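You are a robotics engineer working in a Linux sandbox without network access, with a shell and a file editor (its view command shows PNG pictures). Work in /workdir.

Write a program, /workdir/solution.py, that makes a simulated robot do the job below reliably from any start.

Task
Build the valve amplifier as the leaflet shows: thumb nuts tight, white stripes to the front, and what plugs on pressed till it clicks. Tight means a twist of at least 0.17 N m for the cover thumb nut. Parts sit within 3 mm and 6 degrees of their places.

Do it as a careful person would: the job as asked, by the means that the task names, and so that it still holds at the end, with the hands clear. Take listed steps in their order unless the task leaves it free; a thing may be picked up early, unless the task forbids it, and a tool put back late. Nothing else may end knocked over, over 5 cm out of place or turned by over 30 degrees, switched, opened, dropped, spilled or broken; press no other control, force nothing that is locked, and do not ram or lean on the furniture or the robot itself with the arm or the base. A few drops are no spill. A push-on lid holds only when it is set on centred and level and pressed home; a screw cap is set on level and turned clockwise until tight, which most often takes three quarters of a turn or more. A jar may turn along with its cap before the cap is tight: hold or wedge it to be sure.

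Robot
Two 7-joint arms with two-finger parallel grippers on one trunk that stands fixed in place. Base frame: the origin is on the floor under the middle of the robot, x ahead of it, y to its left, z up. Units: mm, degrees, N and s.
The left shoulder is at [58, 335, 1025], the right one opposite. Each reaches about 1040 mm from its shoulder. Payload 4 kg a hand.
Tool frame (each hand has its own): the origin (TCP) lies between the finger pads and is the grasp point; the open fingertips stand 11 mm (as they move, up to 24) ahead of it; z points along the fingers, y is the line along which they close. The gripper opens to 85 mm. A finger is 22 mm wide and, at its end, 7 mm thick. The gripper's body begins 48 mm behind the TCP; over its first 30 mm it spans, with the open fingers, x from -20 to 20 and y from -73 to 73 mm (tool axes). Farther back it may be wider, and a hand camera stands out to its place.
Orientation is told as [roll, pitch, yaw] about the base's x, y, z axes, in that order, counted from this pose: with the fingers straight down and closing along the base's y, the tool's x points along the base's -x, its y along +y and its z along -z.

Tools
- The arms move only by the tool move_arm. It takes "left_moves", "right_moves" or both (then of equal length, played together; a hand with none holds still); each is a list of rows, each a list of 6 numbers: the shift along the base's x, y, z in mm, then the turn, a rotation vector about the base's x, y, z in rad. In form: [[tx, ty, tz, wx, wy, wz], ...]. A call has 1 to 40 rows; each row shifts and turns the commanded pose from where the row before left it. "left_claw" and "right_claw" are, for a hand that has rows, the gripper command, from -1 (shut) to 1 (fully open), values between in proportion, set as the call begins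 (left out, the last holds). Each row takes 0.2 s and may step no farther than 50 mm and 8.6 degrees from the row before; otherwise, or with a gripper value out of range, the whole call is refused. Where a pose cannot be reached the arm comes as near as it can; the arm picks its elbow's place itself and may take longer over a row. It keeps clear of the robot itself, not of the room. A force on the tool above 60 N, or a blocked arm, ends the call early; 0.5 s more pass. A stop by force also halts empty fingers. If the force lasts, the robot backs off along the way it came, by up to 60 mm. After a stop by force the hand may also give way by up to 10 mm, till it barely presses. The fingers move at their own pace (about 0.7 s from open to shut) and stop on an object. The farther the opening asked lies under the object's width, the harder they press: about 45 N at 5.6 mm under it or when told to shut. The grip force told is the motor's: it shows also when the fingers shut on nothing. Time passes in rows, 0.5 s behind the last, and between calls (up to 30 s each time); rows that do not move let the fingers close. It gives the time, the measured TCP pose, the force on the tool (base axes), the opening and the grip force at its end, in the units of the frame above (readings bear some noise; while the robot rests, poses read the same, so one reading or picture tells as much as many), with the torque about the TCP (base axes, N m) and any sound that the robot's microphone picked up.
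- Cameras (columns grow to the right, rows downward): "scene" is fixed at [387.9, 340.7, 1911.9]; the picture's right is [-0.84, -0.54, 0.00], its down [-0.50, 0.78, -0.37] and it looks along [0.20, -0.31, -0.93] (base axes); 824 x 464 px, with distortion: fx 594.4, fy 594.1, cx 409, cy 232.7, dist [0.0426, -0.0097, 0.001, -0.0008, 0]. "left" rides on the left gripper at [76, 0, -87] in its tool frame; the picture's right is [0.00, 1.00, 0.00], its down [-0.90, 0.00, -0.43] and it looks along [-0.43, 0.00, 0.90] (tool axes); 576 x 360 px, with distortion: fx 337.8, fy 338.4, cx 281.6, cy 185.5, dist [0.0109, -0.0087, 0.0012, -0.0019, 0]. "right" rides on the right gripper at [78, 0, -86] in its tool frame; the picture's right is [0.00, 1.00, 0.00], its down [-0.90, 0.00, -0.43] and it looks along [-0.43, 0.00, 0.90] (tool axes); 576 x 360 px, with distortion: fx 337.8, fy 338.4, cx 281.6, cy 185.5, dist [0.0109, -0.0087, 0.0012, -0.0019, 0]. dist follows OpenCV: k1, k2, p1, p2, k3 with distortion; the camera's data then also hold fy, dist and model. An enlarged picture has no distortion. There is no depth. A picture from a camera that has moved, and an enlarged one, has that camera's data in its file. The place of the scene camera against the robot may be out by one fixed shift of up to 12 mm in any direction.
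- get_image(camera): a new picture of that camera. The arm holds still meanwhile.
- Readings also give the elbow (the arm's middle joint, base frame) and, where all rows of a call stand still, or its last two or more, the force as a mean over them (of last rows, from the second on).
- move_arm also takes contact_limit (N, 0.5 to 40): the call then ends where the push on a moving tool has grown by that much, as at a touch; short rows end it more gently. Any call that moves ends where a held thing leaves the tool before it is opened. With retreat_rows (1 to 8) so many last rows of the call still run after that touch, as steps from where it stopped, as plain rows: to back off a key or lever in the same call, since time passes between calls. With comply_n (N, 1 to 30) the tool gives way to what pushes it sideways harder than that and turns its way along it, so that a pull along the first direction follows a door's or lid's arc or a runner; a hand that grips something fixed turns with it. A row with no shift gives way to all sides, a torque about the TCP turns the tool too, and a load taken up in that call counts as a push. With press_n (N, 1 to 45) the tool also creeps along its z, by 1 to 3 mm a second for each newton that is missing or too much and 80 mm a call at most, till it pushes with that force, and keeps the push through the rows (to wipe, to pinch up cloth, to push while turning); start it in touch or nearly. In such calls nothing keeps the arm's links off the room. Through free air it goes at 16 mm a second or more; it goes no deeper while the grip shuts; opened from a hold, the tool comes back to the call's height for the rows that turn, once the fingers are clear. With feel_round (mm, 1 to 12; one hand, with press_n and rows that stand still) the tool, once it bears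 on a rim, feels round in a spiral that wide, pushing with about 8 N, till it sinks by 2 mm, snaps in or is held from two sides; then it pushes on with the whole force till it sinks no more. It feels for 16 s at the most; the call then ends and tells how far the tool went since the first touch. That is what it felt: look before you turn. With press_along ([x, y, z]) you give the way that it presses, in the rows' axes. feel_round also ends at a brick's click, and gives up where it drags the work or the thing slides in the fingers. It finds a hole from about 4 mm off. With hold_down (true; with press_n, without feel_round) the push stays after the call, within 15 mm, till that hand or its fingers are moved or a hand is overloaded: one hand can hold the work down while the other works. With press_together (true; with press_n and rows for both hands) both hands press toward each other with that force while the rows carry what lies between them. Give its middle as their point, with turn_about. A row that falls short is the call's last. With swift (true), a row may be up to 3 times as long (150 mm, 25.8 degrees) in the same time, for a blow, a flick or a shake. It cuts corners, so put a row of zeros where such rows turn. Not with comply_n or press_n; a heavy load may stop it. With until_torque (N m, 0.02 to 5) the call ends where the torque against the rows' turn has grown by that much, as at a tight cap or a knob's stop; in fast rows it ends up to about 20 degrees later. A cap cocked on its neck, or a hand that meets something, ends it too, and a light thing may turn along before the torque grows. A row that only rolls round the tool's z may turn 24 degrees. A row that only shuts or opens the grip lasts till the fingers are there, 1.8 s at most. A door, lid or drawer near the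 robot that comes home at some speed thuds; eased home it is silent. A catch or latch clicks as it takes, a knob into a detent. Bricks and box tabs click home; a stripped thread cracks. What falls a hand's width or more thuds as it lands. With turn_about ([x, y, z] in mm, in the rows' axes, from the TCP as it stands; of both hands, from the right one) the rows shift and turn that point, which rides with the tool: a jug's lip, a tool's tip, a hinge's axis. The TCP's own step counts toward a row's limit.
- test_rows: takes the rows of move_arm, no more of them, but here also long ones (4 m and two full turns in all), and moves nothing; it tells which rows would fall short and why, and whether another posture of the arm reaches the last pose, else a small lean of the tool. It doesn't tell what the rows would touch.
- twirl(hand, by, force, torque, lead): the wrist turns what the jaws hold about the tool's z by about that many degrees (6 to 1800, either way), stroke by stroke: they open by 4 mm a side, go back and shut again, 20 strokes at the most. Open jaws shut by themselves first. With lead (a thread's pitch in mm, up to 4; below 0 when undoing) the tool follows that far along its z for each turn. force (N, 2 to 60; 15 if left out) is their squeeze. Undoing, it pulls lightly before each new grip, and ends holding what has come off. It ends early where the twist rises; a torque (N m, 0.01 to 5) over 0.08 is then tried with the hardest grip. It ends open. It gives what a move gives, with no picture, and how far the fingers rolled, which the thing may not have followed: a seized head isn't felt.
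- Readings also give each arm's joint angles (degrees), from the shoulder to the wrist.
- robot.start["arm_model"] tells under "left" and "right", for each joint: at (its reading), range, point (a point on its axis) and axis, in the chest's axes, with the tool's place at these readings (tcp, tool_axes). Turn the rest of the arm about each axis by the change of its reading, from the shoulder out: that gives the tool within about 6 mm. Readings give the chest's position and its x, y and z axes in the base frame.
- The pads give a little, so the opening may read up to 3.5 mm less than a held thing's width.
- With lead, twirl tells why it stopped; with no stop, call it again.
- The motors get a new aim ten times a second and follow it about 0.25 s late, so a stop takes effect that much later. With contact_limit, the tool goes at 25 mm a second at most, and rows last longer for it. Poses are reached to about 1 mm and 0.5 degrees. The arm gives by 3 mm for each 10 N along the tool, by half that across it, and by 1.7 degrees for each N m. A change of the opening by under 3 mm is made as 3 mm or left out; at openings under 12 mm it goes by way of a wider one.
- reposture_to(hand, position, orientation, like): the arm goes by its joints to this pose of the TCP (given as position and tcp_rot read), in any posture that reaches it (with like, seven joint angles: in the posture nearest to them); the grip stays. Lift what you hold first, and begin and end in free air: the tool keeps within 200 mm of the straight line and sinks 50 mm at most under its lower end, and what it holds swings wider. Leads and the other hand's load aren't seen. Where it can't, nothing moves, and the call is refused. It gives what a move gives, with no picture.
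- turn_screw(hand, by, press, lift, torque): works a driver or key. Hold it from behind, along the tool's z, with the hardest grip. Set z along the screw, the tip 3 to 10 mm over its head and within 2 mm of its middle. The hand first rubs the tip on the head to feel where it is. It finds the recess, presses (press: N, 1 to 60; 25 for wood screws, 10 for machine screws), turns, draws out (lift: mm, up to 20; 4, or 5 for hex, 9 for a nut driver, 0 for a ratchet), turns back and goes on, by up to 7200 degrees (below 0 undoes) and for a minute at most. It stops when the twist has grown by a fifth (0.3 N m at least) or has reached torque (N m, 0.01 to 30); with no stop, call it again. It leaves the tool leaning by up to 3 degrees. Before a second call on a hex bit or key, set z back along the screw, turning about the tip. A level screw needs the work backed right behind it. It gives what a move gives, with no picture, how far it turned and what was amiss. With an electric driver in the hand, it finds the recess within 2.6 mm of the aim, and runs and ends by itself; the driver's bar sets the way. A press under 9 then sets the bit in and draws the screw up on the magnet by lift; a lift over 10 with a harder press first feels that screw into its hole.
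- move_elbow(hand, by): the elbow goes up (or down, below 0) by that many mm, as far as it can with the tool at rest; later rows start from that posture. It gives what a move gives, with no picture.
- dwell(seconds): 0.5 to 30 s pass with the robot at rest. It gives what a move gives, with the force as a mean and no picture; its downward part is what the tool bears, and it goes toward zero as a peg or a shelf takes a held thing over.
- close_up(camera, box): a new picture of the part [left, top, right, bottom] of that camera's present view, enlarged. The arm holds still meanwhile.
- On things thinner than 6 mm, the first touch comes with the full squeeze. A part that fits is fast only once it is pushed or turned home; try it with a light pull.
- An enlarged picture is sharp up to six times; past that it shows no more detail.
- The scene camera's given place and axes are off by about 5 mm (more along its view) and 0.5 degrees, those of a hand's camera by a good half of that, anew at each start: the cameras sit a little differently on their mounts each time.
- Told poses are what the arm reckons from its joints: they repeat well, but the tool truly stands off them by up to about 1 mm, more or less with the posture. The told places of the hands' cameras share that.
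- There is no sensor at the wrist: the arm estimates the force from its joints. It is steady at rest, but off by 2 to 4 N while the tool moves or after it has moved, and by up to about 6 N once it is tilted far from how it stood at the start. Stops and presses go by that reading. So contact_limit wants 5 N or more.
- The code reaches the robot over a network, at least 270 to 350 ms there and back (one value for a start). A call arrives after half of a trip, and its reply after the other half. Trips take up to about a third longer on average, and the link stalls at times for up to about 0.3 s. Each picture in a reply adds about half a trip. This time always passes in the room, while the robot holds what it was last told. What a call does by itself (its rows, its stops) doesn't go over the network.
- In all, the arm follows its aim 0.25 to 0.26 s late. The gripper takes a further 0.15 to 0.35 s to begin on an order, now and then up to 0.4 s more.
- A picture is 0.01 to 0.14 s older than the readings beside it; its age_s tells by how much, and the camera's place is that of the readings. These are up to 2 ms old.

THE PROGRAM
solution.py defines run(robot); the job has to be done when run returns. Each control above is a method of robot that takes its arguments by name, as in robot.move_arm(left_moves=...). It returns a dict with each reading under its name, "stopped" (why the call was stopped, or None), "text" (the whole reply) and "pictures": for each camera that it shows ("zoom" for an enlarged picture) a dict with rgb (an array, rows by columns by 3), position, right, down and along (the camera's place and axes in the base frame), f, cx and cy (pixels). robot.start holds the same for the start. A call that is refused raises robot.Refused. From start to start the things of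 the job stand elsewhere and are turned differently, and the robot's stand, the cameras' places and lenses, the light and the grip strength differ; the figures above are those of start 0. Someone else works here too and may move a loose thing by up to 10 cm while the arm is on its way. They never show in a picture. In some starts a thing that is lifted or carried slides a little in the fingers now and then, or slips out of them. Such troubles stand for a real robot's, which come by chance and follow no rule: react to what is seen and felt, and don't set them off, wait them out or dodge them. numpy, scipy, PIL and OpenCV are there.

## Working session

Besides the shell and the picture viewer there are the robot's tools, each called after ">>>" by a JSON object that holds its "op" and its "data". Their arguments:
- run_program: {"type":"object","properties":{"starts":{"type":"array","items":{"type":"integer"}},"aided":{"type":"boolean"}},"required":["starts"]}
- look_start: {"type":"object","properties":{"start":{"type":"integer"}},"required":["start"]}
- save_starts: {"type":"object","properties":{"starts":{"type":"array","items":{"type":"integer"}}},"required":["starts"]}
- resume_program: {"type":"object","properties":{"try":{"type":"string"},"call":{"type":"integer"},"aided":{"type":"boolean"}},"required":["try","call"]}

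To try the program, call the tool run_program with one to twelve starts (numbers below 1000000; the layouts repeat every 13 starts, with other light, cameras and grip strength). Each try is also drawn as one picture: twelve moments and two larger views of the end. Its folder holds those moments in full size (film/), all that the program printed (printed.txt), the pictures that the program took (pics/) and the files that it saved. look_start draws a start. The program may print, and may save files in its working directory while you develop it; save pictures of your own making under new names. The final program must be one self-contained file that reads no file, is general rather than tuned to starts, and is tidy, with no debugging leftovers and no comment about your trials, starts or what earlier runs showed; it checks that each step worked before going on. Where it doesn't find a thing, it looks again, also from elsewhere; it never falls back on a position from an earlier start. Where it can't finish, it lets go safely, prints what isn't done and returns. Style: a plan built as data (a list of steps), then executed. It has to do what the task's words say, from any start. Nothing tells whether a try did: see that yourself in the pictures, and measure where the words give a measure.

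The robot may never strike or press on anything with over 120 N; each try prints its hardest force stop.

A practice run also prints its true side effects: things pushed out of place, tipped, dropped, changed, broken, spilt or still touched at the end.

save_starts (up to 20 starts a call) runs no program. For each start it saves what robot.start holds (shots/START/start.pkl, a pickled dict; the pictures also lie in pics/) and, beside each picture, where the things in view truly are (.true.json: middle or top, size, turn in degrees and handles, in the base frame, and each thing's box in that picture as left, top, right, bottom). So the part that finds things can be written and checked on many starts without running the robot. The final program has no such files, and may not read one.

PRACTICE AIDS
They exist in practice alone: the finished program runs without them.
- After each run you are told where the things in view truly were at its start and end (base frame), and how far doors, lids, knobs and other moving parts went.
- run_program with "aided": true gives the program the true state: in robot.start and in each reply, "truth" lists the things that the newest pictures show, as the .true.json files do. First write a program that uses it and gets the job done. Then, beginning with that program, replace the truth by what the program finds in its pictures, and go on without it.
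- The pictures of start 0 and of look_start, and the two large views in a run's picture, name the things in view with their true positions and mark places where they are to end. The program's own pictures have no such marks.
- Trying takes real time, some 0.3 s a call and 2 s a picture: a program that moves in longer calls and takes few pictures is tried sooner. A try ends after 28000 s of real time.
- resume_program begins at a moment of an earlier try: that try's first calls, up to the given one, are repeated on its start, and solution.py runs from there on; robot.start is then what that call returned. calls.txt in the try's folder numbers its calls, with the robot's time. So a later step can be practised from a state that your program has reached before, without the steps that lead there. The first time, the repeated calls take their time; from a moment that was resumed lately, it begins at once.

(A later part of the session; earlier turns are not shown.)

```bash
cd /workdir && cat src/57_plan.py
```

```text
# ---------------------------------------------------------------------------
# Planning: with which hand and grasp, and by way of which resting places
# ---------------------------------------------------------------------------

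AZIMUTHS = np.array([turn(Z, yaw) for yaw in range(0, 360, 15)])
TILTS = (0, 10, 20, 30, 38, 45, 52, 60, 75, 90, 105, 120, 135, 150, 165, 180)
MARGINS = {1.5: 12.0, 3: 5.0, 5: 1.5, 9: 0.0}  # free room around the hand, and what it costs to have no more
MOVE_COST = 10.0
HALF_OPEN = 40


@dataclass(eq=False)
class Holds:
    """Ways to hold a thing: the tool's pose in its frame, its width between the fingers, and a cost."""
    poses: np.ndarray
    widths: np.ndarray
    costs: np.ndarray


def fingers_at(height, depth, tilt, width):
    """The tool's pose with the middle of its fingertips at this height, and this far past a thing's axis."""
    return tool_pose((depth * np.sign(tilt), 0, height), 0, tilt) @ shift(0, 0, -fingertip(width))


@functools.lru_cache(maxsize=None)
def holds_of(kind):
    """The holds across a part's axis that have a good line of contact and keep the rest of the hand off it."""
    shape, found = kind.shape.plain, []
    axis = np.outer(np.arange(shape.low[2], shape.high[2], 0.5) + 0.25, Z)
    radii = 5000 - shape.trace(5000 * Y, unit(axis - 5000 * Y))[0]
    length, lowest = shape.high[2], 2.5 + (0 if kind.plug else shape.low[2])
    for tilt in sorted({sign * tilt for tilt in TILTS for sign in (1, -1)} - {-180}):
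        sine, cosine = np.abs([np.sin(np.radians(tilt)), np.cos(np.radians(tilt))])
        deepest = min(12 * sine, kind.radius - 1.7 - 11 * cosine)  # a lying thing has the ground behind it
        depths = [deepest, deepest - 2.2, deepest - 4.4] if sine > 0.45 else [6 * sine]
        for depth, height in itertools.product(depths, np.arange(lowest, length, 6.0 if length > 30 else 2.0)):
            spots = apply(inverse(fingers_at(height, depth, tilt, 0) @ shift(0, 0, fingertip(0))), axis)
            inset = np.minimum(11 - np.abs(spots[:, 0]), 19 - np.abs(spots[:, 2] + 19))
            covered = radii * (inset > 0.5)
            width, touching = round(2 * covered.max()), covered > covered.max() - 0.7
            contact, T = 0.5 * touching.sum(), fingers_at(height, depth, tilt, width)
            bare_pins = kind.plug and width < 1.6 * kind.radius
            if width > 5 and not bare_pins and contact >= min(0.28 * length, 12) and inset[touching].max() > 2.2:
                if shape.gap(apply(T, gripper_points(width + 3))).min() > -0.2:
                    shallow = max(5 - inset[touching].max(), 0)
                    found.append((T, width, 5 * (1 - min(contact / min(length, 22), 1)) + shallow + 4 * (width < 10)))
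    return Holds(*map(np.array, zip(*found)))


def opening_for(width, margin):
    return int(width + 2 * min(margin + 1, 8))


@functools.lru_cache(maxsize=None)
def closing_points(width, opening):
    """Points on the hand as it closes from an opening to a width."""
    closed = gripper_points(width)
    return np.vstack([gripper_points(opening), closed[closed[:, 2] > fingertip(width) - 4]])


def margins(tools, widths, terrain):
    """The free room around the hand at each of these poses; 0 where there is too little."""
    free = np.zeros(len(tools))
    for width in np.unique(widths):
        left = np.flatnonzero(widths == width)
        for margin in MARGINS:
            points = closing_points(int(width), opening_for(width, margin))
            for some in (points[::9], points):
                left = left[~terrain.depth(carried(tools[left], some), margin).any(1)]
            free[left] = margin
    return free


@dataclass(eq=False)
class Place:
    """Where a thing is or may go: its pose, and what takes it there (the chassis, a ring, or just the ground)."""
    pose: np.ndarray
    holder: Body = None
    entry: float = 0.0
    gate: float = 5.0
    home: float = 0.0
    clicks: bool = False

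    def __post_init__(self):
        self.holder_was = self.holder and self.holder.pose

    def now(self, T):
        """A pose that was planned here, taken along to where the holder has since been seen."""
        return self.holder.pose @ inverse(self.holder_was) @ T if self.holder else T


class Access:
    """What it costs to hold a thing at a place, by hand, hold and azimuth."""

    def __init__(self, hands, kind, holds, place, terrain, steepest=61):
        self.place, self.frame = place, place.pose
        if 45 < lean(place.pose) < 135 and kind.shape is not COVER:  # a round thing on its side: begin with level jaws
            self.frame = place.pose @ turn(Z, heading(place.pose[2, :2]))
        self.tools = shift(place.home * Z) @ self.frame @ AZIMUTHS @ holds.poses[:, None]
        tilt = np.degrees(np.arccos(np.clip(-self.tools[..., 2, 2], -1, 1)))
        slope = np.degrees(np.arcsin(np.minimum(np.abs(self.tools[..., 2, 1]), 1)))
        across = np.abs(self.tools[..., :3, 1] @ place.pose[:3, :2]).max(-1)
        hold, azimuth = np.nonzero((tilt < steepest) & (slope < 25) & ((across > 0.999) | (kind.shape is not COVER)))
        self.margins = np.zeros(tilt.shape)
        self.margins[hold, azimuth] = margins(self.tools[hold, azimuth], holds.widths[hold], terrain)
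        free = self.margins > 0
        camera = np.degrees(np.arccos(np.clip(self.tools[..., 2, :3] @ unit(hands[0].mount[:3, 3]), -1, 1)))
        cost = np.interp(self.margins, list(MARGINS), list(MARGINS.values())) + holds.costs[:, None] / 2
        cost += (tilt / 25) ** 2 + (slope / 12) ** 2 + (np.maximum(camera - 62, 0) / 12) ** 2
        self.costs = np.full((len(hands), *tilt.shape), np.inf)
        for costs, hand in zip(self.costs, hands) if free.any() else ():
            ease = hand.arm.postures(shift(50 * Z) @ self.tools[free])[1].max((0, 2))
            costs[free] = np.where(ease > 8, cost[free] + np.maximum(28 - ease, 0) / 4 + hand.dread(self.tools[free]), np.inf)
        self.least = self.costs.min(2)

    def step_cost(self, other):
        return (self.least + other.least).min() + MOVE_COST


@dataclass(eq=False)
class Move:
    """One pick and place."""
    cost: float
    thing: Thing
    hand: Hand
    grasp: np.ndarray  # the tool's pose in the thing's frame
    width: int
    margin: float  # free room at the pick
    place: Place
    goal: np.ndarray  # the thing's pose there


NO_MOVE = Move(np.inf, *[None] * 7)


class Planner:
    def __init__(self, scene, hands):
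        self.scene, self.hands = scene, hands

    def roomy_spots(self, thing, terrain):
        """The points of the mat, or of the table beside it, that have the most room and are handy for a thing."""
        scene, spots = self.scene, []
        room = np.minimum(CELL * ndimage.distance_transform_edt((terrain.things == 0) & scene.vacant), 75)
        way = np.linalg.norm((MAP_PLACES - [580, thing.middle[1]]) * [0.12, 0.04], axis=2)
        merit = (room > thing.shape.radius + 6) * (np.abs(scene.off_mat) > thing.shape.radius)
        merit = merit * (100 + room - way - 15 * (scene.off_mat > 0))
        while merit.max() > 0 and len(spots) < 6:
            spots.append(np.r_[MAP_PLACES.reshape(-1, 2)[merit.argmax()], scene.ground.flat[merit.argmax()]])
            merit[np.linalg.norm(MAP_PLACES - spots[-1][:2], axis=2) < 110] = 0
        return spots

    def resting_places(self, thing, terrain):
        """The places where a thing can stand (a plug only in an empty ring), and those where it can lie."""
        scene, kind = self.scene, thing.kind
        holders = [other for other in scene.things if other.shape is (RING if kind.plug else FUSE_STAND)]
        others = [other for other in scene.things if other is not thing and other.kind.seats and other.upright]
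        upright = [Place(holder.pose @ kind.standing(), holder, -kind.shape.low[2]) for holder in holders
                   if kind.shape.low[2] < 0 and all(distance(holder.pose, other.pose) > 30 for other in others)]
        spots = self.roomy_spots(thing, terrain)
        upright += [Place(shift(spot)) for spot in spots if kind.shape.low[2] == 0]
        return upright, [Place(shift(spot) @ kind.lying(yaw)) for spot in spots[:4] for yaw in range(0, 360, 90)]

    def best_move(self, thing, holds, source, target, period):
        """The cheapest move between two accesses, with the arm's whole way tried out. It may cost no end."""
        turns = 15 * np.subtract.outer(*[np.arange(len(AZIMUTHS))] * 2)
        costs = source.costs[..., None] + target.costs[:, :, None] + np.where(turns % period, np.inf, 0)
        for hand, cost in zip(self.hands, costs):
            to_pick = np.einsum("haij,ij->ha", source.tools[..., :3, :3], hand.aim[:3, :3])[..., None]
            to_place = np.einsum("haij,hbij->hab", source.tools[..., :3, :3], target.tools[..., :3, :3])
            cost += sum(np.arccos(np.clip((trace_ - 1) / 2, -1, 1)) for trace_ in (to_pick, to_place)) / 2 + hand.parked
        best = NO_MOVE
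        for _ in range(10):
            number, hold, pick, put = np.unravel_index(costs.argmin(), costs.shape)
            cost, hand = costs[number, hold, pick, put], self.hands[number]
            if cost >= best.cost:
                break
            near = [np.arange(i - 1, i + 2) % len(AZIMUTHS) for i in (pick, put)]
            costs[number][np.ix_(np.arange(len(holds.poses)), *near)] += 4
            costs[number, hold, pick, put] = np.inf
            tools = source.tools[hold, pick], target.tools[hold, put]
            cost += hand.strain(*tools)
            if cost < best.cost:
                grasp = inverse(thing.pose) @ tools[0]
                goal = shift(-target.place.home * Z) @ tools[1] @ inverse(grasp)
                best = Move(cost, thing, hand, grasp, int(holds.widths[hold]), source.margins[hold, pick], target.place, goal)
        return best

    def clearing_move(self, thing):
        """A move that takes a neighbour out of the way of a thing that can hardly be gripped."""
        def difficulty(absent, moved=()):
            terrain = self.scene.terrain(thing, *absent, extra=moved)
            return Access(self.hands, thing.kind, holds_of(thing.kind), Place(thing.pose), terrain).least.min()

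        near = sorted((other for other in self.scene.things if other.kind.seats and not other.mounted and other is not thing),
                      key=lambda other: np.linalg.norm(other.middle - thing.middle))[:5]
        enough = min(difficulty(near) + 6, difficulty([]) - 3)
        for other in reversed(list(near)):
            if difficulty([one for one in near if one is not other]) < enough:
                near.remove(other)
        if difficulty(near) >= enough:
            return NO_MOVE
        moves = (self.next_move(other, None, lambda T: difficulty(near, [Body(other.shape, T)]) < enough + 2) for other in near)
        return min(moves, key=lambda move: move.cost, default=NO_MOVE)

    def next_move(self, thing, seat, allowed=lambda T: True):
        """The first move of the cheapest way by which a thing gets to a seat, or (with no seat) just aside."""
        kind, holds, terrain = thing.kind, holds_of(thing.kind), self.scene.terrain(thing)

        def access(place, steepest=61):
            return Access(self.hands, kind, holds, place, terrain, steepest)

        def onward(start, ways):
            return min((start.step_cost(rest) + cost for rest, cost in ways.items()), default=np.inf)

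        source, best = access(Place(thing.pose)), NO_MOVE
        if source.least.min() == np.inf:
            return best
        ends = {access(seat, 41 if kind.striped else 61): 0} if seat else {}
        if seat and (thing.upright or not kind.striped):
            best = self.best_move(thing, holds, source, *ends, kind.period if thing.read else 15)
        if best.cost < 22:
            return best
        upright, lying = ([place for place in places if allowed(place.pose)] for places in self.resting_places(thing, terrain))
        ways = {rest: onward(rest, ends) if seat else 0 for rest in map(access, upright)}
        if min(onward(source, ways) - 20, best.cost) > 28:
            after = ways if kind.striped else ways | ends
            ways = ways | {rest: onward(rest, after) if seat else 25 for rest in map(access, lying)}
        if thing.upright:
            ways = {rest: cost for rest, cost in ways.items() if distance(rest.place.pose, thing.pose) > 30}
        for rest in sorted(ways, key=lambda rest: source.step_cost(rest) + ways[rest])[:3]:
            if source.step_cost(rest) + ways[rest] < best.cost + MOVE_COST:
                move = self.best_move(thing, holds, source, rest, 15)
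                best = min(best, replace(move, cost=move.cost + ways[rest]), key=lambda move: move.cost)
        return best

    def way_down(self, hand, thing, grasp, width):
        """The resting place on which the hand can best set down what it holds, and the thing's pose there."""
        terrain = self.scene.terrain(thing)
        holds = Holds(grasp[None], np.array([width]), np.zeros(1))
        options = [(access.costs[0, 0, k] + 10 * (lean(place.pose) > 45) + angle_between(hand.aim, tool) / 30, place, tool)
                   for places in self.resting_places(thing, terrain) for place in places
                   for access in [Access([hand], thing.kind, holds, place, terrain)] for k, tool in enumerate(access.tools[0])]
        cost, place, tool = min(options, key=lambda option: option[0], default=(np.inf, None, None))
        return (place, tool @ inverse(grasp)) if cost < np.inf else None

    def strokes(self, nut, seat):
        """How to turn a nut in long strokes: the hand, its pose on the nut at no yaw, the first yaw, and the sweep."""
        terrain, options = self.scene.terrain(nut), []
        for hand, tilt in itertools.product(self.hands, (0, -8, -15, -22, -30, -38)):
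            sine = np.sin(np.radians(-tilt))
            hold = fingers_at(2 + 11 * sine, 13 * sine, tilt, 24)
            middle = heading(hand.arm.shoulder - seat[:3, 3])
            tools = np.array([shift(seat[:3, 3]) @ turn(Z, middle + yaw) @ hold for yaw in range(-150, 151, 10)])
            free = ~terrain.depth(carried(tools, closing_points(24, HALF_OPEN)), 3).any(1)
            postures, ease = hand.arm.postures([raised(tools[15], 40)])
            ease = ease.ravel() - np.abs(postures.reshape(-1, 7)[:, 6]) / 10
            ends = []
            for way in (range(15, -1, -1), range(15, 31)):
                joints, reached = postures.reshape(-1, 7)[ease.argmax()], 15
                for index in way:
                    joints, least = hand.arm.follow(joints, [tools[index]])
                    if least < 16 or not free[index]:
                        break
                    reached = index
                ends.append(10 * (reached - 15))
            options.append((ends[1] - ends[0] + tilt, hand, hold, middle + ends[1], ends[1] - ends[0]))
        best = max(options, key=lambda option: option[0])
        if best[4] < 30:
            raise Trouble("a thumb nut is out of reach")
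        return best[1:]
```

```bash
cd /workdir && cat src/60_work.py src/54_look.py
```

```text
# ---------------------------------------------------------------------------
# The workplace: getting about in it, and keeping track of what is in it
# ---------------------------------------------------------------------------

# From where a hand surveys its half of the table: the point that it looks at (x, and y to its own side),
# the camera's distance, and the tool's yaw and tilt.
SURVEY_STANCES = [(665, 230, 500, 0, 17), (688, 230, 580, 180, -21)]
FURTHER_STANCES = [(680, 20, 450, 180, -30), (690, 500, 480, 180, -21), (830, 260, 480, 180, -35), (540, 300, 450, 180, -5)]
# From where a thing is studied: the bearing and the slant of the camera as seen from it.
SIDE_LOOKS = [(bearing, 35) for bearing in (180, 100, 260, 0, 50, 310, 140, 220, 75, 285, 25, 335)]
TOP_LOOKS = [(180, 20), (290, 20), (70, 20)]
UNKNOWN_TABLE = Terrain(np.full(MAP_SIZE, TABLE_HEIGHT + 150, np.float32))


@dataclass(eq=False)
class Load:
    """A thing in a hand."""
    hand: Hand
    thing: Thing
    grasp: np.ndarray
    width: int
    troubles: int = 0

    @property
    def points(self):
        return np.vstack([gripper_points(self.width), apply(inverse(self.grasp), self.thing.kind.shape.hull(6))])

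    @property
    def gripped(self):
        return abs(self.hand.width - self.width) < 5.5


class Workplace:
    """The two hands and what they know of the table."""

    def __init__(self, robot):
        self.link = Link(robot)
        self.hands = [Hand(self.link, name) for name in ("left", "right")]
        self.scene = self.planner = self.load = None
        self.troubled = False

    def terrain(self, *but):
        """What stands on the table. A load is kept well over it, since it may slide down in the fingers."""
        return self.scene.terrain(*but, clearance=38 if self.load else 8) if self.scene else UNKNOWN_TABLE

    def go(self, hand, T, width=None):
        """Takes a hand through free air. An empty one opens to the width on its way."""
        hand.parked = False
        if self.load and self.load.hand is hand:
            hand.travel(T, self.terrain(), self.load.points)
        else:
            openings = sorted(int(np.clip(opening, 0, 85)) for opening in (hand.width, width or hand.width))
            hand.travel(T, self.terrain(), closing_points(*openings), width)

    def park(self, hand):
        """Takes a hand out of the other's way, to where its camera watches that work from the side."""
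        if not hand.parked:
            self.go(hand, tool_pose((390, 420 * hand.side, 1170), -50 * hand.side, 45))
            hand.parked = True

    def use(self, hand):
        for other in self.hands:
            if other is not hand:
                self.park(other)

    def views_from(self, hand, stance):
        x, y, span, yaw, tilt = stance
        target = np.array([x, y * hand.side, TABLE_HEIGHT + MAT_THICKNESS])
        self.go(hand, hand.facing(tool_pose((0, 0, 0), yaw, tilt), target, span), HALF_OPEN)
        return hand.panorama()

    def look_from(self, target, towards, span):
        """Takes the hand that gets there most easily to where it sees a point from one side, if need be from
        higher up and nearer. Gives that hand."""
        terrain, options = self.terrain(), []
        for lift, share in ((0, 1), (0.3, 0.85), (0.65, 0.75), (1, 0.7)):
            for hand in self.hands:
                poses = hand.vantages(target, share * span, unit(towards + lift * Z))
                poses = poses[(terrain.headroom(poses, gripper_points(60)) == 0) & (poses[:, 2, 2] < -0.4)]
                eases = hand.arm.postures(poses)[1].max((0, 2)) if len(poses) else ()
                options += [(angle_between(hand.aim, T) / 60 + 3 * hand.parked + 20 / ease, hand, T)
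                            for T, ease in zip(poses, eases) if ease > 10]
            if options:
                options.sort(key=lambda option: option[0])
                _, hand, T = min(options[:5], key=lambda option: option[0] + option[1].strain(option[2]))
                self.use(hand)
                self.go(hand, T, 60)
                return hand
        return None

    def seek_chassis(self, groups):
        """The chassis, as each hand's group of views shows it. They grow by further views till they do."""
        further = list(itertools.product(FURTHER_STANCES, zip(self.hands, groups)))
        while not (chassis := find_chassis([Evidence(view) for views in groups for view in views], TABLE_HEIGHT)):
            if not further:
                raise Trouble("the chassis was not found")
            stance, (hand, views) = further.pop(0)
            self.use(hand)
            views += self.views_from(hand, stance)
        return chassis

    def survey(self):
        """Calibrates the cameras, and finds the chassis, the mat and all that lies around."""
        groups = [[view for stance in SURVEY_STANCES for view in self.views_from(hand, stance)] for hand in self.hands]
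        for hand, views in zip(self.hands, groups):
            hand.calibrate(views)
        chassis = self.seek_chassis(groups)
        views = groups[0] + groups[1]
        for _ in range(2):
            for hand, group, error in zip(self.hands, groups, camera_turns(groups, chassis)):
                hand.mount = hand.mount @ twist(np.r_[0, 0, 0, error], inverse(hand.mount)[:3, 3])
                for view in group:
                    hand.locate(view)
            chassis.pose = fit_chassis(views, chassis.pose)
        evidence = [Evidence(view) for view in views]
        self.scene = Scene(evidence, chassis)
        self.scene.search(evidence)
        self.planner = Planner(self.scene, self.hands)
        log('survey', chassis.pose[:3, 3], heading(chassis.pose[:3, 0]), [(k.name, self.scene.lacking(k)) for k in KINDS.values() if self.scene.lacking(k)])  #DEV
        return True

    def confirm_chassis(self, view, *extra):
        """Refits the chassis in a view. If it isn't there, finds it anew, which ends what the hand was doing."""
        if not follow_chassis(view, self.scene, extra):
            busy_first = sorted(self.hands, key=lambda hand: hand.parked)
            views = {hand: self.views_from(hand, SURVEY_STANCES[1]) for hand in busy_first}
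            self.scene.move_chassis(self.seek_chassis([views[hand] for hand in self.hands]).pose)
            raise Trouble("the chassis was not where it had been")

    def witness(self, place):
        """A view of the load over its place as the idle hand sees it, if it does, set right by what takes it there."""
        busy, thing = self.load.hand, self.load.thing
        idle = next(hand for hand in self.hands if hand is not busy)
        if not (place.holder and idle.parked and idle.sees(thing.middle, 1000)):
            return []
        view = idle.picture(np.vstack([around(thing.middle, thing.shape.radius), around(place.pose[:3, 3], 45)]))
        view.hands.append(Body(gripper(round(busy.width + 2)), busy.aim))
        holder, others = self.scene.built() if place.holder is self.scene.chassis else (place.holder, self.scene.bodies(place.holder))
        T = slide_to_edges([view], holder, lattice((6, 6, 0), 1.5, view.pose[:3, :3]), [*others, thing])
        fit = fit_edges([view], Body(holder.shape, T), belief((3, 3, 0.1), 0.01, view.pose[:3, :3]), [*others, thing], (2, 1, 0.7))
        log('witness', round(fit.support, 2), fit.count, fit.pose[:3, 3] - holder.pose[:3, 3])  #DEV
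        view.pose = holder.pose @ inverse(fit.pose) @ view.pose
        return [view] if fit.support > 0.4 and fit.count > 12 else []

    def loose(self, kind):
        return [thing for thing in self.scene.things if thing.kind is kind and not thing.mounted]

    def hunt(self, kind, near=None):
        """Looks from one side after another till all things of a kind are known again."""
        views = []
        for towards in [direction(180, 8), direction(90, 28), direction(270, 28)] if near is not None else ():
            if hand := self.look_from(near, towards, 330):
                views.append(hand.picture(around(near, 130)))
                review(self.scene, views)
                if not self.scene.lacking(kind):
                    return
        hands = sorted(self.hands, key=lambda hand: hand.parked)
        for stance, hand in itertools.product(SURVEY_STANCES[::-1] + FURTHER_STANCES, hands):
            self.use(hand)
            views = views[-6:] + self.views_from(hand, stance)
            review(self.scene, views)
            if not self.scene.lacking(kind):
                return

    def study(self, thing):
        """Looks at a thing from one side after another till it is seen, with its stripe, or proves to be elsewhere."""
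        blank, along = 0, heading(thing.pose[:3, 2])
        looks = SIDE_LOOKS if thing.kind.plug else TOP_LOOKS
        for bearing, slant in [(along, 40), (along + 180, 40), *TOP_LOOKS] if thing.lying else looks:
            if hand := self.look_from(thing.middle, direction(bearing, slant), 300):
                view = hand.picture(around(thing.middle, 60))
                if not shows_well(view, thing, self.scene.bodies(thing), 0.4):
                    continue
                if thing not in review(self.scene, [view], thing):
                    return self.miss(thing)
                wanted = thing.kind.striped and (thing.upright or thing.lying and not thing.kind.plug)
                if not wanted or read_stripe(view, thing, self.scene.bodies(thing)):
                    return self.read_others(hand) if thing.kind.plug else None
                blank += 1
        if blank < 2 or thing.kind.plug or not thing.upright:
            raise Trouble(f"a {thing.kind.name} could not be seen well enough")
        thing.pose = thing.overturned  # a knob with no stripe on top stands on its head

    def read_others(self, hand):
        """Reads the stripes of the other standing plugs that the hand's camera sees from where it is."""
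        for thing in self.scene.things:
            if thing.kind.plug and thing.upright and not thing.read and hand.sees(thing.pose[:3, 3], 400):
                view = hand.picture(around(thing.middle, 55))
                fit = self.scene.fit(thing, [view], 3)
                log('other', thing.kind.name, thing.middle, fit.pose[:3, 3] - thing.pose[:3, 3], round(fit.support, 2), fit.count)  #DEV
                if fit.support > 0.6 and fit.count > 50:
                    thing.pose = fit.pose
                    read_stripe(view, thing, self.scene.bodies(thing))

    def miss(self, thing):
        """Gives up a thing that is not where it was, and looks for it around there."""
        if thing in self.scene.things:
            self.scene.things.remove(thing)
        if self.scene.lacking(thing.kind):
            self.hunt(thing.kind, thing.middle)


# ---------------------------------------------------------------------------
# Looking closely at things that are known
# ---------------------------------------------------------------------------

def around(point, radius):
    return point + radius * np.vstack([np.eye(3), -np.eye(3)])


def in_sight(view, points, bodies):
    """Which of these points the view holds, with none of the bodies in front of them."""
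    nearest = trace([*bodies, *view.hands], view.eye, unit(points - view.eye))[0]
    return view.shows(view.project(points)) & (nearest > np.linalg.norm(points - view.eye, axis=1) - 1.5)


def sighting(view, body, others):
    """The share of a body's near side that shows, and how much more its colours are its own than the backdrop's."""
    points, normals, materials, areas = body.shape.skin(max(2.5, body.shape.radius / 9))
    points, normals = apply(body.pose, points), normals @ body.pose[:3, :3].T
    rays = unit(points - view.eye)
    weight = areas * np.maximum(-np.sum(rays * normals, 1), 0)
    shown = weight * in_sight(view, points, [body, *others])
    odds, index = likelihoods(view.sample(view.project(points))), np.arange(len(points))
    gains = np.clip(odds[materials, index] - odds[np.maximum(trace(others, view.eye, rays)[1], 0), index], -DOUBT[materials], 5)
    return shown.sum() / weight.sum(), shown @ gains / max(shown.sum(), 1e-6)


def shows_well(view, body, others, share):
    steep = unit(view.eye - body.middle)[2] > STEEP_ENOUGH
    return steep and view.holds(body) and sighting(view, body, others)[0] > share


def stripe_scores(view, poses, line, half_width, bodies):
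    """For each pose: how much lighter the picture is along this line than to both sides of it."""
    shown = in_sight(view, carried(poses, line).astype(float).reshape(-1, 3), bodies).reshape(len(poses), -1)
    lanes = [view.sample(view.project(carried(poses, line + x * X))).min(-1)
             for x in (-half_width - 1.1, -half_width / 2, half_width / 2, half_width + 1.1)]
    contrast = np.minimum(lanes[1], lanes[2]) - np.maximum(lanes[0], lanes[3])
    return np.sum(contrast * shown, 1) / np.maximum(shown.sum(1), 5)


def side_stripe(view, shape, T, others):
    """A plug's pose, turned till its stripe lies where the view shows it, or None; and whether it faces the view."""
    low, high = map(np.array, shape.marks[0][:2])
    line, yaws = np.linspace(low, high, 12)[1:-1] * [0, 1, 1], np.arange(0, 360, 1.5)
    poses = np.array([T @ turn(Z, yaw) for yaw in yaws])
    to_eye = unit(view.eye - carried(poses, line)[:, 0])
    across, facing, _ = np.einsum("ki,kij->jk", to_eye, poses[:, :3, :3] * [1, -1, 1])
    scores = stripe_scores(view, poses, line, high[0], [Body(shape, T), *others]) * (facing > 0.08)
    best = scores.argmax()
    log('stripe', round(scores.max()), round(facing[best], 2), round(across[best], 2), np.sort(scores[np.abs(wrap(yaws - yaws[best])) > 20])[-1].round())  #DEV
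    if scores[best] < 30:
        return None, False
    offsets = wrap(yaws - yaws[best])
    weights = np.maximum(scores - scores[best] / 2, 0) * (np.abs(offsets) < 12)
    T = poses[best] @ turn(Z, weights @ offsets / weights.sum())
    T = fit_edges([view], Body(shape, T), belief(0.3, (0.3, 0.3, 2), T[:3, :3]), others, (0.8, 0.5), 1.0).pose
    return T, facing[best] > max(0.13, 0.7 * abs(across[best]))


def top_stripe(view, T, others):
    """A knob's pose, turned as the stripe on its top runs, wherever that lies; None if the view shows none."""
    low, high = map(np.array, KNOB.marks[1][:2])
    line, bodies = np.linspace(low, high, 12)[1:-1] * [0, 1, 1], [Body(KNOB, T), *others]
    if unit(view.eye - T[:3, 3]) @ T[:3, 2] < 0.4:
        return None
    poses = np.array([T @ turn(Z, yaw) @ shift(x * X) for yaw in range(0, 360, 4) for x in np.arange(-2.4, 2.5, 0.8)])
    scores = stripe_scores(view, poses, line, high[0], bodies)
    log('top stripe', round(scores.max()))  #DEV
    lane, across = poses[scores.argmax()], np.linspace(-2.6, 2.6, 41)
    for _ in range(2):
        points = apply(lane, line[:, None] + across[:, None] * X)
        light = view.sample(view.project(points)).min(-1)
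        light -= np.linspace(light[:, :3].mean(1), light[:, -3:].mean(1), len(across)).T
        rows = in_sight(view, points[:, 10:31:10].reshape(-1, 3), bodies).reshape(len(line), -1).all(1)
        rows &= light.max(1) > max(25, 0.6 * np.median(light.max(1)))
        if rows.sum() < 6 or scores.max() < 25:
            return None
        weights = np.clip(light[rows] / light[rows].max(1, keepdims=True) - 0.35, 0, 0.3)
        slope, offset = np.polyfit(line[rows, 1], weights @ across / weights.sum(1), 1)
        lane = lane @ shift(offset * X) @ turn(Z, -np.degrees(np.arctan(slope)))
    return pose(lane[:3, :3], T[:3, 3])


def find_stripe(view, shape, T, others):
    """The pose, turned about its axis to its stripe; None if the view does not show that squarely."""
    if shape is KNOB:
        return top_stripe(view, T, others)
    T, squarely = side_stripe(view, shape, T, others)
    return T if squarely else None


def read_stripe(view, thing, others):
    """Turns a thing to its stripe if the view shows that. A knob shows by it which of its ends is the top."""
    for T in [thing.pose] + [thing.overturned] * (not thing.kind.plug):
        T = find_stripe(view, thing.kind.shape, T, others)
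        if T is not None:
            thing.pose, thing.stripe_seen = T, True
            return True
    return False


def review(scene, views, target=None):
    """Refits the loose things that these views show well, and seeks those that are lacking. Gives those seen."""
    confirmed, doubted = [], {}
    for thing in [thing for thing in scene.things if not thing.mounted]:
        others, sought = scene.bodies(thing), thing is target
        showing = [view for view in views if shows_well(view, thing, others, 0.35 if sought else 0.7)]
        if showing:
            fit = scene.fit(thing, showing, 7.5 if sought else 3)
            in_place, likeness = (max(sighting(view, Body(thing.shape, T), others)[1] for view in showing) for T in (thing.pose, fit.pose))
            log('review', sought, thing.kind.name, round(lean(fit.pose)), thing.middle, apply(fit.pose, thing.shape.middle) - thing.middle, round(fit.support, 2), fit.count, round(likeness, 1), round(in_place, 1))  #DEV
            close = distance(fit.pose, thing.pose) < 3
            needed = 0.45 if sought and close and likeness > 1 else 0.62 if likeness > 0.5 else 0.8 if close else np.inf
            if fit.support > needed and fit.count > 8 + 10 * (not close):
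                thing.pose = fit.pose
                confirmed.append(thing)
            elif thing.kind.seats and (sought or in_place < -0.5 and fit.support < 0.55):
                doubted[thing] = in_place
    scene.things = [thing for thing in scene.things if thing not in doubted]
    found = []
    if any(scene.lacking(kind) for kind in KINDS.values() if kind.seats):
        known = len(scene.things)
        scene.search([Evidence(view) for view in views])
        found = scene.things[known:]
        log('searched', [(t.kind.name, t.middle.round(), round(lean(t.pose))) for t in found])  #DEV
    for thing, likeness in doubted.items():
        again = next((new for new in found if new.kind is thing.kind and new in scene.things and thing.lies_like(new)), None)
        if again:
            thing.pose = shift(again.middle - thing.middle) @ thing.pose
            scene.things[scene.things.index(again)] = thing
            confirmed.append(thing)
        elif likeness > 1 and thing is not target and scene.lacking(thing.kind) > 0 and not scene.clashes(thing):
            scene.things.append(thing)
    return confirmed + found


def squared(kind, grasp):
    """The grasp once the fingers have closed, which centres the thing and lays its sides flat on the pads."""
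    T = inverse(grasp)
    jaws = T[1, :3]
    flat = np.eye(3)[np.abs(jaws).argmax()] * np.sign(jaws[np.abs(jaws).argmax()]) if kind.shape is COVER else jaws * [1, 1, 0]
    pivot = apply(T, kind.shape.middle)
    T = twist(np.r_[0, -pivot[1], 0, swing(T[:3, :3] @ unit(flat), Y)], pivot) @ T
    return inverse(T)


def fit_held(views, thing, others):
    """The fit of a thing between the fingers. It may have slid down the pads, or turned between them.

    The first view is the holding hand's own, which can follow it only a little way. A second one is from the side."""
    tool = views[0].hands[0].pose
    jaws, pads = tool[:3, 1], apply(tool, 12 * Z)
    up = unit(Z - jaws * jaws[2])
    axes = np.c_[np.cross(jaws, up), jaws, up]

    def settle(T, seen_in, shifts, pitch):
        return fit_edges(seen_in, Body(thing.shape, T), belief(shifts, (0.7, pitch, 1.5), axes), others, (1.5, 1, 0.6), 1.5)

    def motions(slides, angles):
        return [shift(-slide * up) @ turn(jaws, angle, pads) for slide in slides for angle in angles]

    def colours(fit):
        return sum(np.prod(sighting(view, Body(thing.shape, fit.pose), others)) for view in views)

    still = settle(thing.pose, views[:1], 0.7, 1.2)
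    if len(views) > 1:
        near = settle(slide_to_edges(views[1:], thing, motions(range(-2, 3), [0]), others), views, (0.7, 0.7, 2), 1.2)
        starts = [M @ thing.pose for M in motions(np.arange(0, min(thing.shape.high[2] / 2, 36), 12), (0, -18, 18))]
        fine = [across @ M for M in motions(np.arange(-6, 6.1, 1.5), range(-9, 10, 3)) for across in lattice((2, 0, 0), 2, axes)]
        poses = [slide_to_edges(views, Body(thing.shape, T), fine, others) for T in starts]
    else:
        near, poses = still, [slide_to_edges(views, thing, motions(range(13), range(-15, 16, 3)), others)]
    slid = max((settle(T, views, (1, 0.7, 1.5), 2) for T in poses), key=lambda fit: fit.count * fit.support)
    log('held', len(views), *[x for f in (near, slid) for x in (round(f.support, 2), f.count, round(colours(f), 2), motion(thing.pose, f.pose, thing.middle).reshape(2, 3) @ axes * [[1], [57.3]])])  #DEV
    DEV['held'] = [(f, colours(f)) for f in (still, near, slid)]  #DEV
    better = slid.count > 1.1 * near.count + 3 and slid.support > near.support + 0.06 and colours(slid) > colours(near) + 0.03
    return slid if better else still


def follow_chassis(view, scene, extra=()):
    """Refits the chassis close to where it is thought to be. Tells whether the view leaves no doubt that it is there."""
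    built, others = scene.built()
    built.pose = raised(built.pose, scene.ground.max() + PLATE_HEIGHT - built.pose[2, 3])
    fit = fit_edges([view], built, belief((3, 3, 0.8), (0.01, 0.01, 0.7)), [*others, *extra], (4, 2, 1, 0.6), 3.0)
    log('chassis', round(fit.support, 2), fit.count, motion(scene.chassis.pose, fit.pose, scene.chassis.middle) * [1, 1, 1, 57, 57, 57])  #DEV
    if fit.support > 0.45 and fit.count > 30:
        scene.move_chassis(fit.pose)
    return fit.support > 0.35
```

```bash
cd /workdir && cat src/55_hand.py src/52_room.py src/90_dev.py
```

```text
# ---------------------------------------------------------------------------
# One hand: its readings, its moves and its camera
# ---------------------------------------------------------------------------

class Trouble(Exception):
    """A step did not go as it should; it may be tried again."""


class Link:
    """The robot, with its newest readings, and whether something was heard to click home and not come off since."""

    def __init__(self, robot):
        self.robot, self.readings, self.clicked = robot, dict(robot.start), False

    def call(self, name, **arguments):
        try:
            reply = getattr(self.robot, name)(**arguments)
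        except self.robot.Refused as refusal:
            raise Trouble(f"{name} was refused: {refusal}") from refusal
        self.readings.update(reply)
        heard = " ".join(line for line in reply["text"].splitlines() if line.startswith("heard"))
        for sound in re.findall("snap|click|pop", heard):
            self.clicked = sound != "pop"
        note(self, name, arguments, reply)  #DEV
        return reply


class Hand:
    SIGHT = unit([0, -0.19, 1])  # in the camera's frame: the middle of what it sees above the fingers

    def __init__(self, link, name):
        self.link, self.name = link, name
        start = link.robot.start
        self.side = 1 if name == "left" else -1
        self.arm = Kinematics(start["arm_model"][name], pose(np.transpose(start["chest axes"]), start["chest position"]))
        self.lens = View(link.call("get_image", camera=name)["pictures"][name])
        self.told_mount = self.mount = inverse(self.pose) @ self.lens.told  # the camera in the tool frame
        self.balance = np.ones(3, np.float32)
        self.aim, self.parked = self.pose, False
        self.mishaps = []  # the poses at which it has run into trouble in this step
        self.retreat = np.array([380, 380 * self.side, 1300])

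    def reading(self, what):
        return np.array(self.link.readings[f"{self.name}_{what}"], float)

    @property
    def pose(self):
        R = Rotation.from_euler("xyz", self.reading("tcp_rot"), degrees=True).as_matrix()
        return pose(R @ FINGERS_DOWN, self.reading("position"))

    @property
    def width(self):
        return float(self.reading("width"))

    @property
    def joints(self):
        return self.reading("joint angles")

    def follow(self, path, width=None, **options):
        """Moves through these poses, one a row; the fingers set out for the width as it begins."""
        if width is not None:
            options[f"{self.name}_claw"] = float(np.clip(width / 42.5 - 1, -1, 1))
        for first in range(0, len(path), 40):
            poses = [self.aim, *path[first:first + 40]]
            rows = [np.r_[B[:3, 3] - A[:3, 3], rotvec(B[:3, :3] @ A[:3, :3].T)].tolist()
                    for A, B in zip(poses, poses[1:])]
            reply = self.link.call("move_arm", **{f"{self.name}_moves": rows}, **options)
            moved(self, poses, reply, options)  #DEV
            self.aim = self.pose if reply["stopped"] or "press_n" in options else poses[-1]
            if reply["stopped"]:
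                break
        return reply

    def move(self, *goals, step=45.0, **options):
        """Moves in straight lines through the goals."""
        path = [T for A, B in zip((self.aim, *goals), goals) for T in blend(A, B, step=step)]
        return self.follow(path, **options)

    def creep(self, *goals):
        """Moves gently, and tells whether it got through. The force reading wavers, so a touch must come twice."""
        touched = all(self.move(*way, step=10, contact_limit=9)["stopped"] for way in (goals, goals[-1:]))
        return not self.off(goals[-1], 3.5 if touched else 6)

    def grip(self, width):
        return self.follow([self.aim], width=width)

    def push(self, force, **options):
        """Presses down with this force, which stays on."""
        return self.follow([self.aim] * 3, press_n=force, press_along=[0, 0, -1], **options)

    def ease_off(self):
        """Takes off most of the push that the hand has on something below it."""
        if self.reading("force")[2] > 11:
            self.push(6)

    def rise(self, height):
        """Goes straight up, and tells whether it got there. A push that was still on leaves it short at first."""
        goal = raised(self.aim, height)
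        for _ in range(2):
            stopped = self.move(goal, step=20)["stopped"]
            if stopped or not self.off(goal, 4):
                return not stopped
            self.aim = self.pose
        return False

    def off(self, goal, slack):
        return distance(self.pose, goal) > slack or angle_between(self.pose, goal) > 0.6 * slack

    def route(self, goal, terrain, load):
        """The rows to the goal, rolling whichever way the wrist can, with their ease and the last posture."""
        routes = []
        for long_way in (False, True):
            path = terrain.arch(self.aim, goal, load, long_way)
            joints, ease = self.arm.follow(self.joints, path)
            routes.append((path, ease, joints))
            if ease > 5:
                break
        return max(routes, key=lambda route: route[1])

    def dread(self, poses):
        """A cost for each of these poses that is like one at which something has gone wrong."""
        return sum(6 * ((np.linalg.norm(poses[:, :2, 3] - T[:2, 3], axis=1) < 30)
                        & (np.einsum("kij,ij->k", poses[:, :3, :3], T[:3, :3]) > 2.75)) for T in self.mishaps)

    def strain(self, *goals):
        """A cost for the way to a goal and on to a second: for long rolls, changes of posture and joint stops."""
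        cost, joints, here = 0.0, self.joints, self.aim
        for goal, posture_cost in zip(goals, (4, 25)):
            over = shift(70 * Z) @ goal
            for long_way in (False, True):
                reached, ease = self.arm.follow(joints, [*blend(here, over, long_way, 70, 15), goal, over])
                if ease > 5:
                    cost += 1.5 * long_way + max(15 - ease, 0) / 3
                    break
            else:
                postures, ease = self.arm.postures([over])
                cost, reached = cost + posture_cost, postures.reshape(-1, 7)[ease.argmax()]
            joints, here = reached, over
        return cost

    def travel(self, goal, terrain, load, width=None):
        """Goes through free air, by way of a change of posture if the goal asks for one."""
        for slack in (3.5, 7):
            path, ease, _ = self.route(goal, terrain, load)
            if ease < 1:
                self.change_posture(goal, terrain, load)
                path = terrain.arch(self.aim, goal, load)
            stopped = self.follow(path, width)["stopped"]
            if stopped:
                raise Trouble(f"the {self.name} hand did not get through: {stopped}")
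            if not self.off(goal, slack):
                return
            self.aim = self.pose
        raise Trouble(f"the {self.name} hand fell short")

    def change_posture(self, goal, terrain, load):
        """Draws back, and takes the posture from which the goal is easiest to reach."""
        postures, ease = self.arm.postures([goal])
        if ease.max() < 1:
            raise Trouble(f"a pose is out of the {self.name} hand's reach")
        before, after = (pose(T[:3, :3], self.retreat + 230 * T[:3, 2]) for T in (self.aim, goal))
        if self.aim[0, 3] > 520 or self.aim[2, 3] < 1000:
            self.follow(terrain.arch(self.aim, before, load))
        like, _ = self.arm.follow(postures.reshape(-1, 7)[ease.argmax()], terrain.arch(goal, after, load))
        rotation = Rotation.from_matrix(after[:3, :3] @ FINGERS_DOWN).as_euler("xyz", degrees=True)
        self.link.call("reposture_to", hand=self.name, position=after[:3, 3].tolist(), orientation=rotation.tolist(),
                       like=np.clip(like, *self.arm.limits.T).tolist())
        self.aim = self.pose

    def facing(self, T, target, span):
        """The tool's pose, turned like T, from which the camera sees the target at this distance."""
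        return shift(target - apply(T @ self.mount, span * self.SIGHT)) @ T

    def vantages(self, target, span, towards):
        """The poses from which the camera sees the target from this direction."""
        down = pose(FINGERS_DOWN)
        T = twist(np.r_[0, 0, 0, swing((down @ self.mount)[:3, :3] @ self.SIGHT, -towards)], np.zeros(3)) @ down
        return np.array([self.facing(turn(towards, roll) @ T, target, span) for roll in range(0, 360, 30)])

    def sees(self, point, span):
        """Whether a point is in the camera's view, above the fingers and within this distance."""
        x, y, z = apply(inverse(self.pose @ self.mount), point)
        return 0 < z < span and abs(x) < 0.7 * z and -0.45 * z < y < 0.35 * z

    def close_up(self, box):
        view = View(self.link.call("close_up", camera=self.name, box=box)["pictures"]["zoom"])
        view.rgb, view.tool, view.width = view.rgb * self.balance, self.pose, self.width
        self.locate(view)
        keep(self, view)  #DEV
        return view

    def locate(self, view):
        """Places a view and the hand in it. The camera's told pose is steadier than the tool's."""
        tool = view.told @ inverse(self.told_mount)
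        view.pose = tool @ self.mount
        view.hands = [Body(gripper(round(np.clip(view.width + 2, 0, 85))), tool)]

    def picture(self, points):
        """An enlarged picture that holds these points. Later moves start from where it shows the hand to be."""
        self.lens.pose = self.pose @ self.mount
        pixels, size = self.lens.project(points), self.lens.size
        half = size / 2 * np.clip((np.ptp(pixels, axis=0) / size).max(), 1 / 6, 1)
        middle = np.clip((pixels.min(0) + pixels.max(0)) / 2, half, size - half)
        view = self.close_up(np.round(np.r_[middle - half, middle + half]).astype(int).tolist())
        self.aim = view.hands[0].pose
        return view

    def panorama(self):
        """Two pictures that hold all that the camera sees above the fingers."""
        width, height = self.lens.size.tolist()
        return [self.close_up([int(left * width), 0, int((left + 0.69) * width), int(0.69 * height)]) for left in (0, 0.31)]

    def calibrate(self, views):
        """Finds the camera's true place against the fingers, which must be half open, and its colour balance."""
        mounts = np.array([self.told_mount] + [inverse(view.tool) @ view.told for view in views])
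        self.told_mount = pose(Rotation.from_matrix(mounts[:, :3, :3]).mean().as_matrix(), mounts[:, :3, 3].mean(0))
        self.balance = colour_balance(views)
        pads = pad_edges(self.width)
        view = self.picture(apply(self.pose, [(11, y, z) for y in (-44, 44) for z in (-22, 32)]))
        view.pose, view.hands = self.told_mount, []
        T = slide_to_edges([view], Body(pads, np.eye(4)), lattice((8, 8, 11), 1.5, self.told_mount[:3, :3]))
        fit = fit_edges([view], Body(pads, T), belief(4, 0.001), reaches=(1.5, 1, 0.5, 0.5), spacing=1)
        log('fingers', self.name, round(fit.support, 2), fit.pose[:3, 3], self.balance)  #DEV
        self.mount = inverse(fit.pose) @ self.told_mount if fit.support > 0.5 else self.told_mount
        for view in views:
            view.rgb = view.rgb * self.balance
            self.locate(view)


# ---------------------------------------------------------------------------
# Free room: a height map of what stands on the table, and paths over it
# ---------------------------------------------------------------------------

CELL = 2.0
MAP_CORNER = np.array([300.0, -760.0])
MAP_SIZE = np.array([400, 760])
MAP_PLACES = MAP_CORNER + CELL * np.stack(np.indices(MAP_SIZE), -1)


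def cells(points):
    index = np.clip(np.rint((points[..., :2] - MAP_CORNER) / CELL), 0, MAP_SIZE - 1).astype(np.intp)
    return index[..., 0], index[..., 1]


def disc(radius):
    reach = int(radius / CELL)
    return (np.hypot(*(np.indices((2 * reach + 1,) * 2) - reach)) <= radius / CELL).astype(np.uint8)


class Terrain:
    def __init__(self, ground, bodies=(), clearance=8):
        self.ground, self.clearance, self.maps = ground, clearance, {}
        self.things = np.zeros(MAP_SIZE, np.float32)
        for body in bodies:
            points = apply(body.pose, body.shape.skin(1.3)[0])
            np.maximum.at(self.things, cells(points), points[:, 2].astype(np.float32))

    def grown(self, margin):
        if margin not in self.maps:
            self.maps[margin] = np.maximum(cv2.dilate(self.things, disc(margin)) + 0.6 * margin, self.ground + 1)
        return self.maps[margin]

    def depth(self, points, margin):
        """How far each point reaches into the ground, or into the margin around things."""
        return np.maximum(self.grown(margin)[cells(points)] - points[..., 2], 0)

    def headroom(self, poses, load):
        """How far each pose has to rise to take the load well over everything."""
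        return self.depth(carried(poses, load) - self.clearance * Z, 12).max(1)

    def arch(self, A, B, load, long_way=False):
        """Rows from A to B in an arch that takes the load over everything."""
        line = np.array([A, *blend(A, B, long_way, step=8, step_angle=2.5)])
        floor = line[:, 2, 3] + self.headroom(line, load)
        floor[1:-1] = np.maximum(floor[1:-1], ndimage.maximum_filter1d(floor * (floor > line[:, 2, 3]), 5)[1:-1])
        line[:, 2, 3] = upper_hull(floor)
        corners = [[A, line[0]], line, [line[-1], B]]
        return [T for leg in corners if len(leg) > 2 or distance(*leg) > 1 or leg is line for T in thin_out(leg)]


def upper_hull(heights):
    """The lowest curve over these heights that has no dip."""
    index = np.arange(len(heights))
    corners = [0]
    while corners[-1] < index[-1]:
        last = corners[-1]
        corners.append(last + 1 + int(np.argmax((heights[last + 1:] - heights[last]) / (index[last + 1:] - last))))
    return np.interp(index, corners, heights[corners])


def thin_out(line):
    """As few rows as follow this dense line of poses."""
    dense = [line[0]] + [T for A, B in zip(line, line[1:]) for T in blend(A, B, step=8, step_angle=1.4)]
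    rows, last = [], dense[0]
    for here, after in zip(dense[1:], dense[2:]):
        if distance(last, after) > 47 or angle_between(last, after) > 8.4:
            rows.append(last := here)
    return rows + [dense[-1]]


# DEV ONLY
import os, pickle, time, traceback
np.set_printoptions(precision=1, suppress=True, linewidth=400)
DEV = dict(job=None, calls=0, views=0, t=0.0, cpu=time.process_time(), file=None, only=None, t0=time.time(), limit=7000)
def log(*a):
    line = f"[{DEV['calls']} v{DEV['views']} {DEV['t']:.0f}s] " + ' '.join(str(x).replace('\n', '') for x in a)
    if DEV['job'] is None: return os.environ.get('V') and print(line)
    if DEV['file'] is None: DEV['file'] = open('log.txt', 'w')
    DEV['file'].write(line + '\n'); DEV['file'].flush()
def note(link, name, arguments, reply):
    DEV['calls'] += 1; DEV['t'] = reply.get('time', DEV['t'])
    if time.time() - DEV['t0'] > DEV['limit']: log('OUT OF TIME'); raise SystemExit
    if 'truth' in reply: DEV['truth'] = reply['truth']
    heard = [l for l in reply['text'].splitlines() if l.startswith('heard')]
    if reply.get('stopped') or heard or name == 'reposture_to' or 'press_n' in arguments:
        n = 'left' if 'left_moves' in arguments or arguments.get('hand') == 'left' else 'right'
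        extra = [l for l in reply['text'].splitlines() if not l.startswith(('left', 'right', 'time', 'chest', 'truth', 'heard', 'stop'))]
        log('  call', name, {k: v for k, v in arguments.items() if 'moves' not in k and k not in ('like', 'position', 'orientation')}, str(reply.get('stopped'))[:110], heard, reply.get(n + '_force'), reply.get(n + '_width'), str(extra)[:200])
def moved(h, poses, reply, options):
    extra = [l for l in reply['text'].splitlines() if not l.startswith(('left_', 'right_', 'time', 'chest', 'truth', 'heard', 'stop', 'left joints', 'right joints'))]
    log('    mv', h.name[0], len(poses) - 1, {k[-5:]: round(v, 2) if isinstance(v, float) else v for k, v in options.items()}, 'at', h.pose[:3, 3], 'err', h.pose[:3, 3] - poses[-1][:3, 3], round(angle_between(h.pose, poses[-1]), 1),
        'F', h.reading('force'), 'Mz', h.reading('wrist_torque')[2], 'w', h.width, 'q', h.joints.round().astype(int), str(extra)[:200] if extra else '')
def freeze(job):
    S = job.scene
    tup = lambda t: (t.kind.name, t.pose, t.mounted, t.read)
    return dict(widths=[h.width for h in job.hands], hands=[(h.told_mount, h.mount, h.balance, h.aim, h.parked) for h in job.hands], chassis=S and S.chassis.pose, things=S and [tup(t) for t in S.things],
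                load=job.load and (tup(job.load.thing), job.load.grasp, job.load.width))
def keep(hand, view):
    DEV['views'] += 1
    job = DEV['job']
    if job is None: return
    os.makedirs('v', exist_ok=True)
    pickle.dump(dict(call=DEV['calls'], hand=hand.name, jpg=cv2.imencode('.webp', np.clip(view.rgb, 0, 255).astype('u1'), [cv2.IMWRITE_WEBP_QUALITY, 96])[1], told=view.told, pose=view.pose, f=view.f, centre=view.centre,
                     tool=view.hands[0].pose, width=view.width, truth=DEV.get('truth'), **freeze(job)), open(f"v/{DEV['views']}.pkl", 'wb'))
def checkpoint(job, plan):
    log('== done; next:', plan[0].name if plan else None, 'cpu', round(time.process_time() - DEV['cpu']), 'real', round(time.time() - DEV['t0']))
    S = job.scene
    if not os.path.exists('scene.pkl'):
        pickle.dump(({k: v for k, v in S.__dict__.items() if isinstance(v, np.ndarray)}, S.mat.shape.boxes, S.mat.pose, S.table.shape.boxes, S.table.pose), open('scene.pkl', 'wb'))
    pickle.dump(dict(left=len(plan), **freeze(job)), open(f"cp{DEV['calls']}.pkl", 'wb'))
def thaw(folder, state):
    S = Scene.__new__(Scene); arrays, mb, mp, tb, tp = pickle.load(open(folder + '/scene.pkl', 'rb')); S.__dict__.update(arrays)
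    S.mat, S.table, S.chassis = Body(Shape(boxes=mb), mp), Body(Shape(boxes=tb), tp), Body(CHASSIS, state['chassis'])
    S.__dict__.setdefault('vacant', (S.off_mat < 190) & ~S.foreign & (S.leeway > 30))
    S.things = [Thing(KINDS[n].shape.plain, T, KINDS[n], m, read) for n, T, m, read in state['things']]
    return S
def begin(job, plan):
    DEV['job'] = job
    import builtins
    plain = builtins.print
    globals()['print'] = lambda *a: (log('PRINT', *a), plain(*a) if not str(a[0]).startswith('done') else None)
    cfg = eval(open('/workdir/cfg.txt').read()); cfg = cfg.get(int(os.getcwd().split('start')[-1]), cfg)
    if cfg.get('resume') and job.link.robot.start['time'] > 1:
        folder, call = cfg['resume']; state = pickle.load(open(f'{folder}/cp{call}.pkl', 'rb'))
        job.scene = thaw(folder, state); job.planner = Planner(job.scene, job.hands); DEV['calls'] += call
        for h, x in zip(job.hands, state['hands']): h.told_mount, h.mount, h.balance, h.aim, h.parked = x
        plan = plan[len(plan) - state['left']:]
    if cfg.get('only'): plan = [s for s in plan if s.name.startswith('find') or any(k in s.name for k in cfg['only'])]
    DEV['limit'] = cfg.get('limit', 7000)
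    for s in plan: s.tries = min(s.tries, cfg.get('tries', 99))
    if cfg.get('steps'): plan = plan[:cfg['steps']]
    return plan
```

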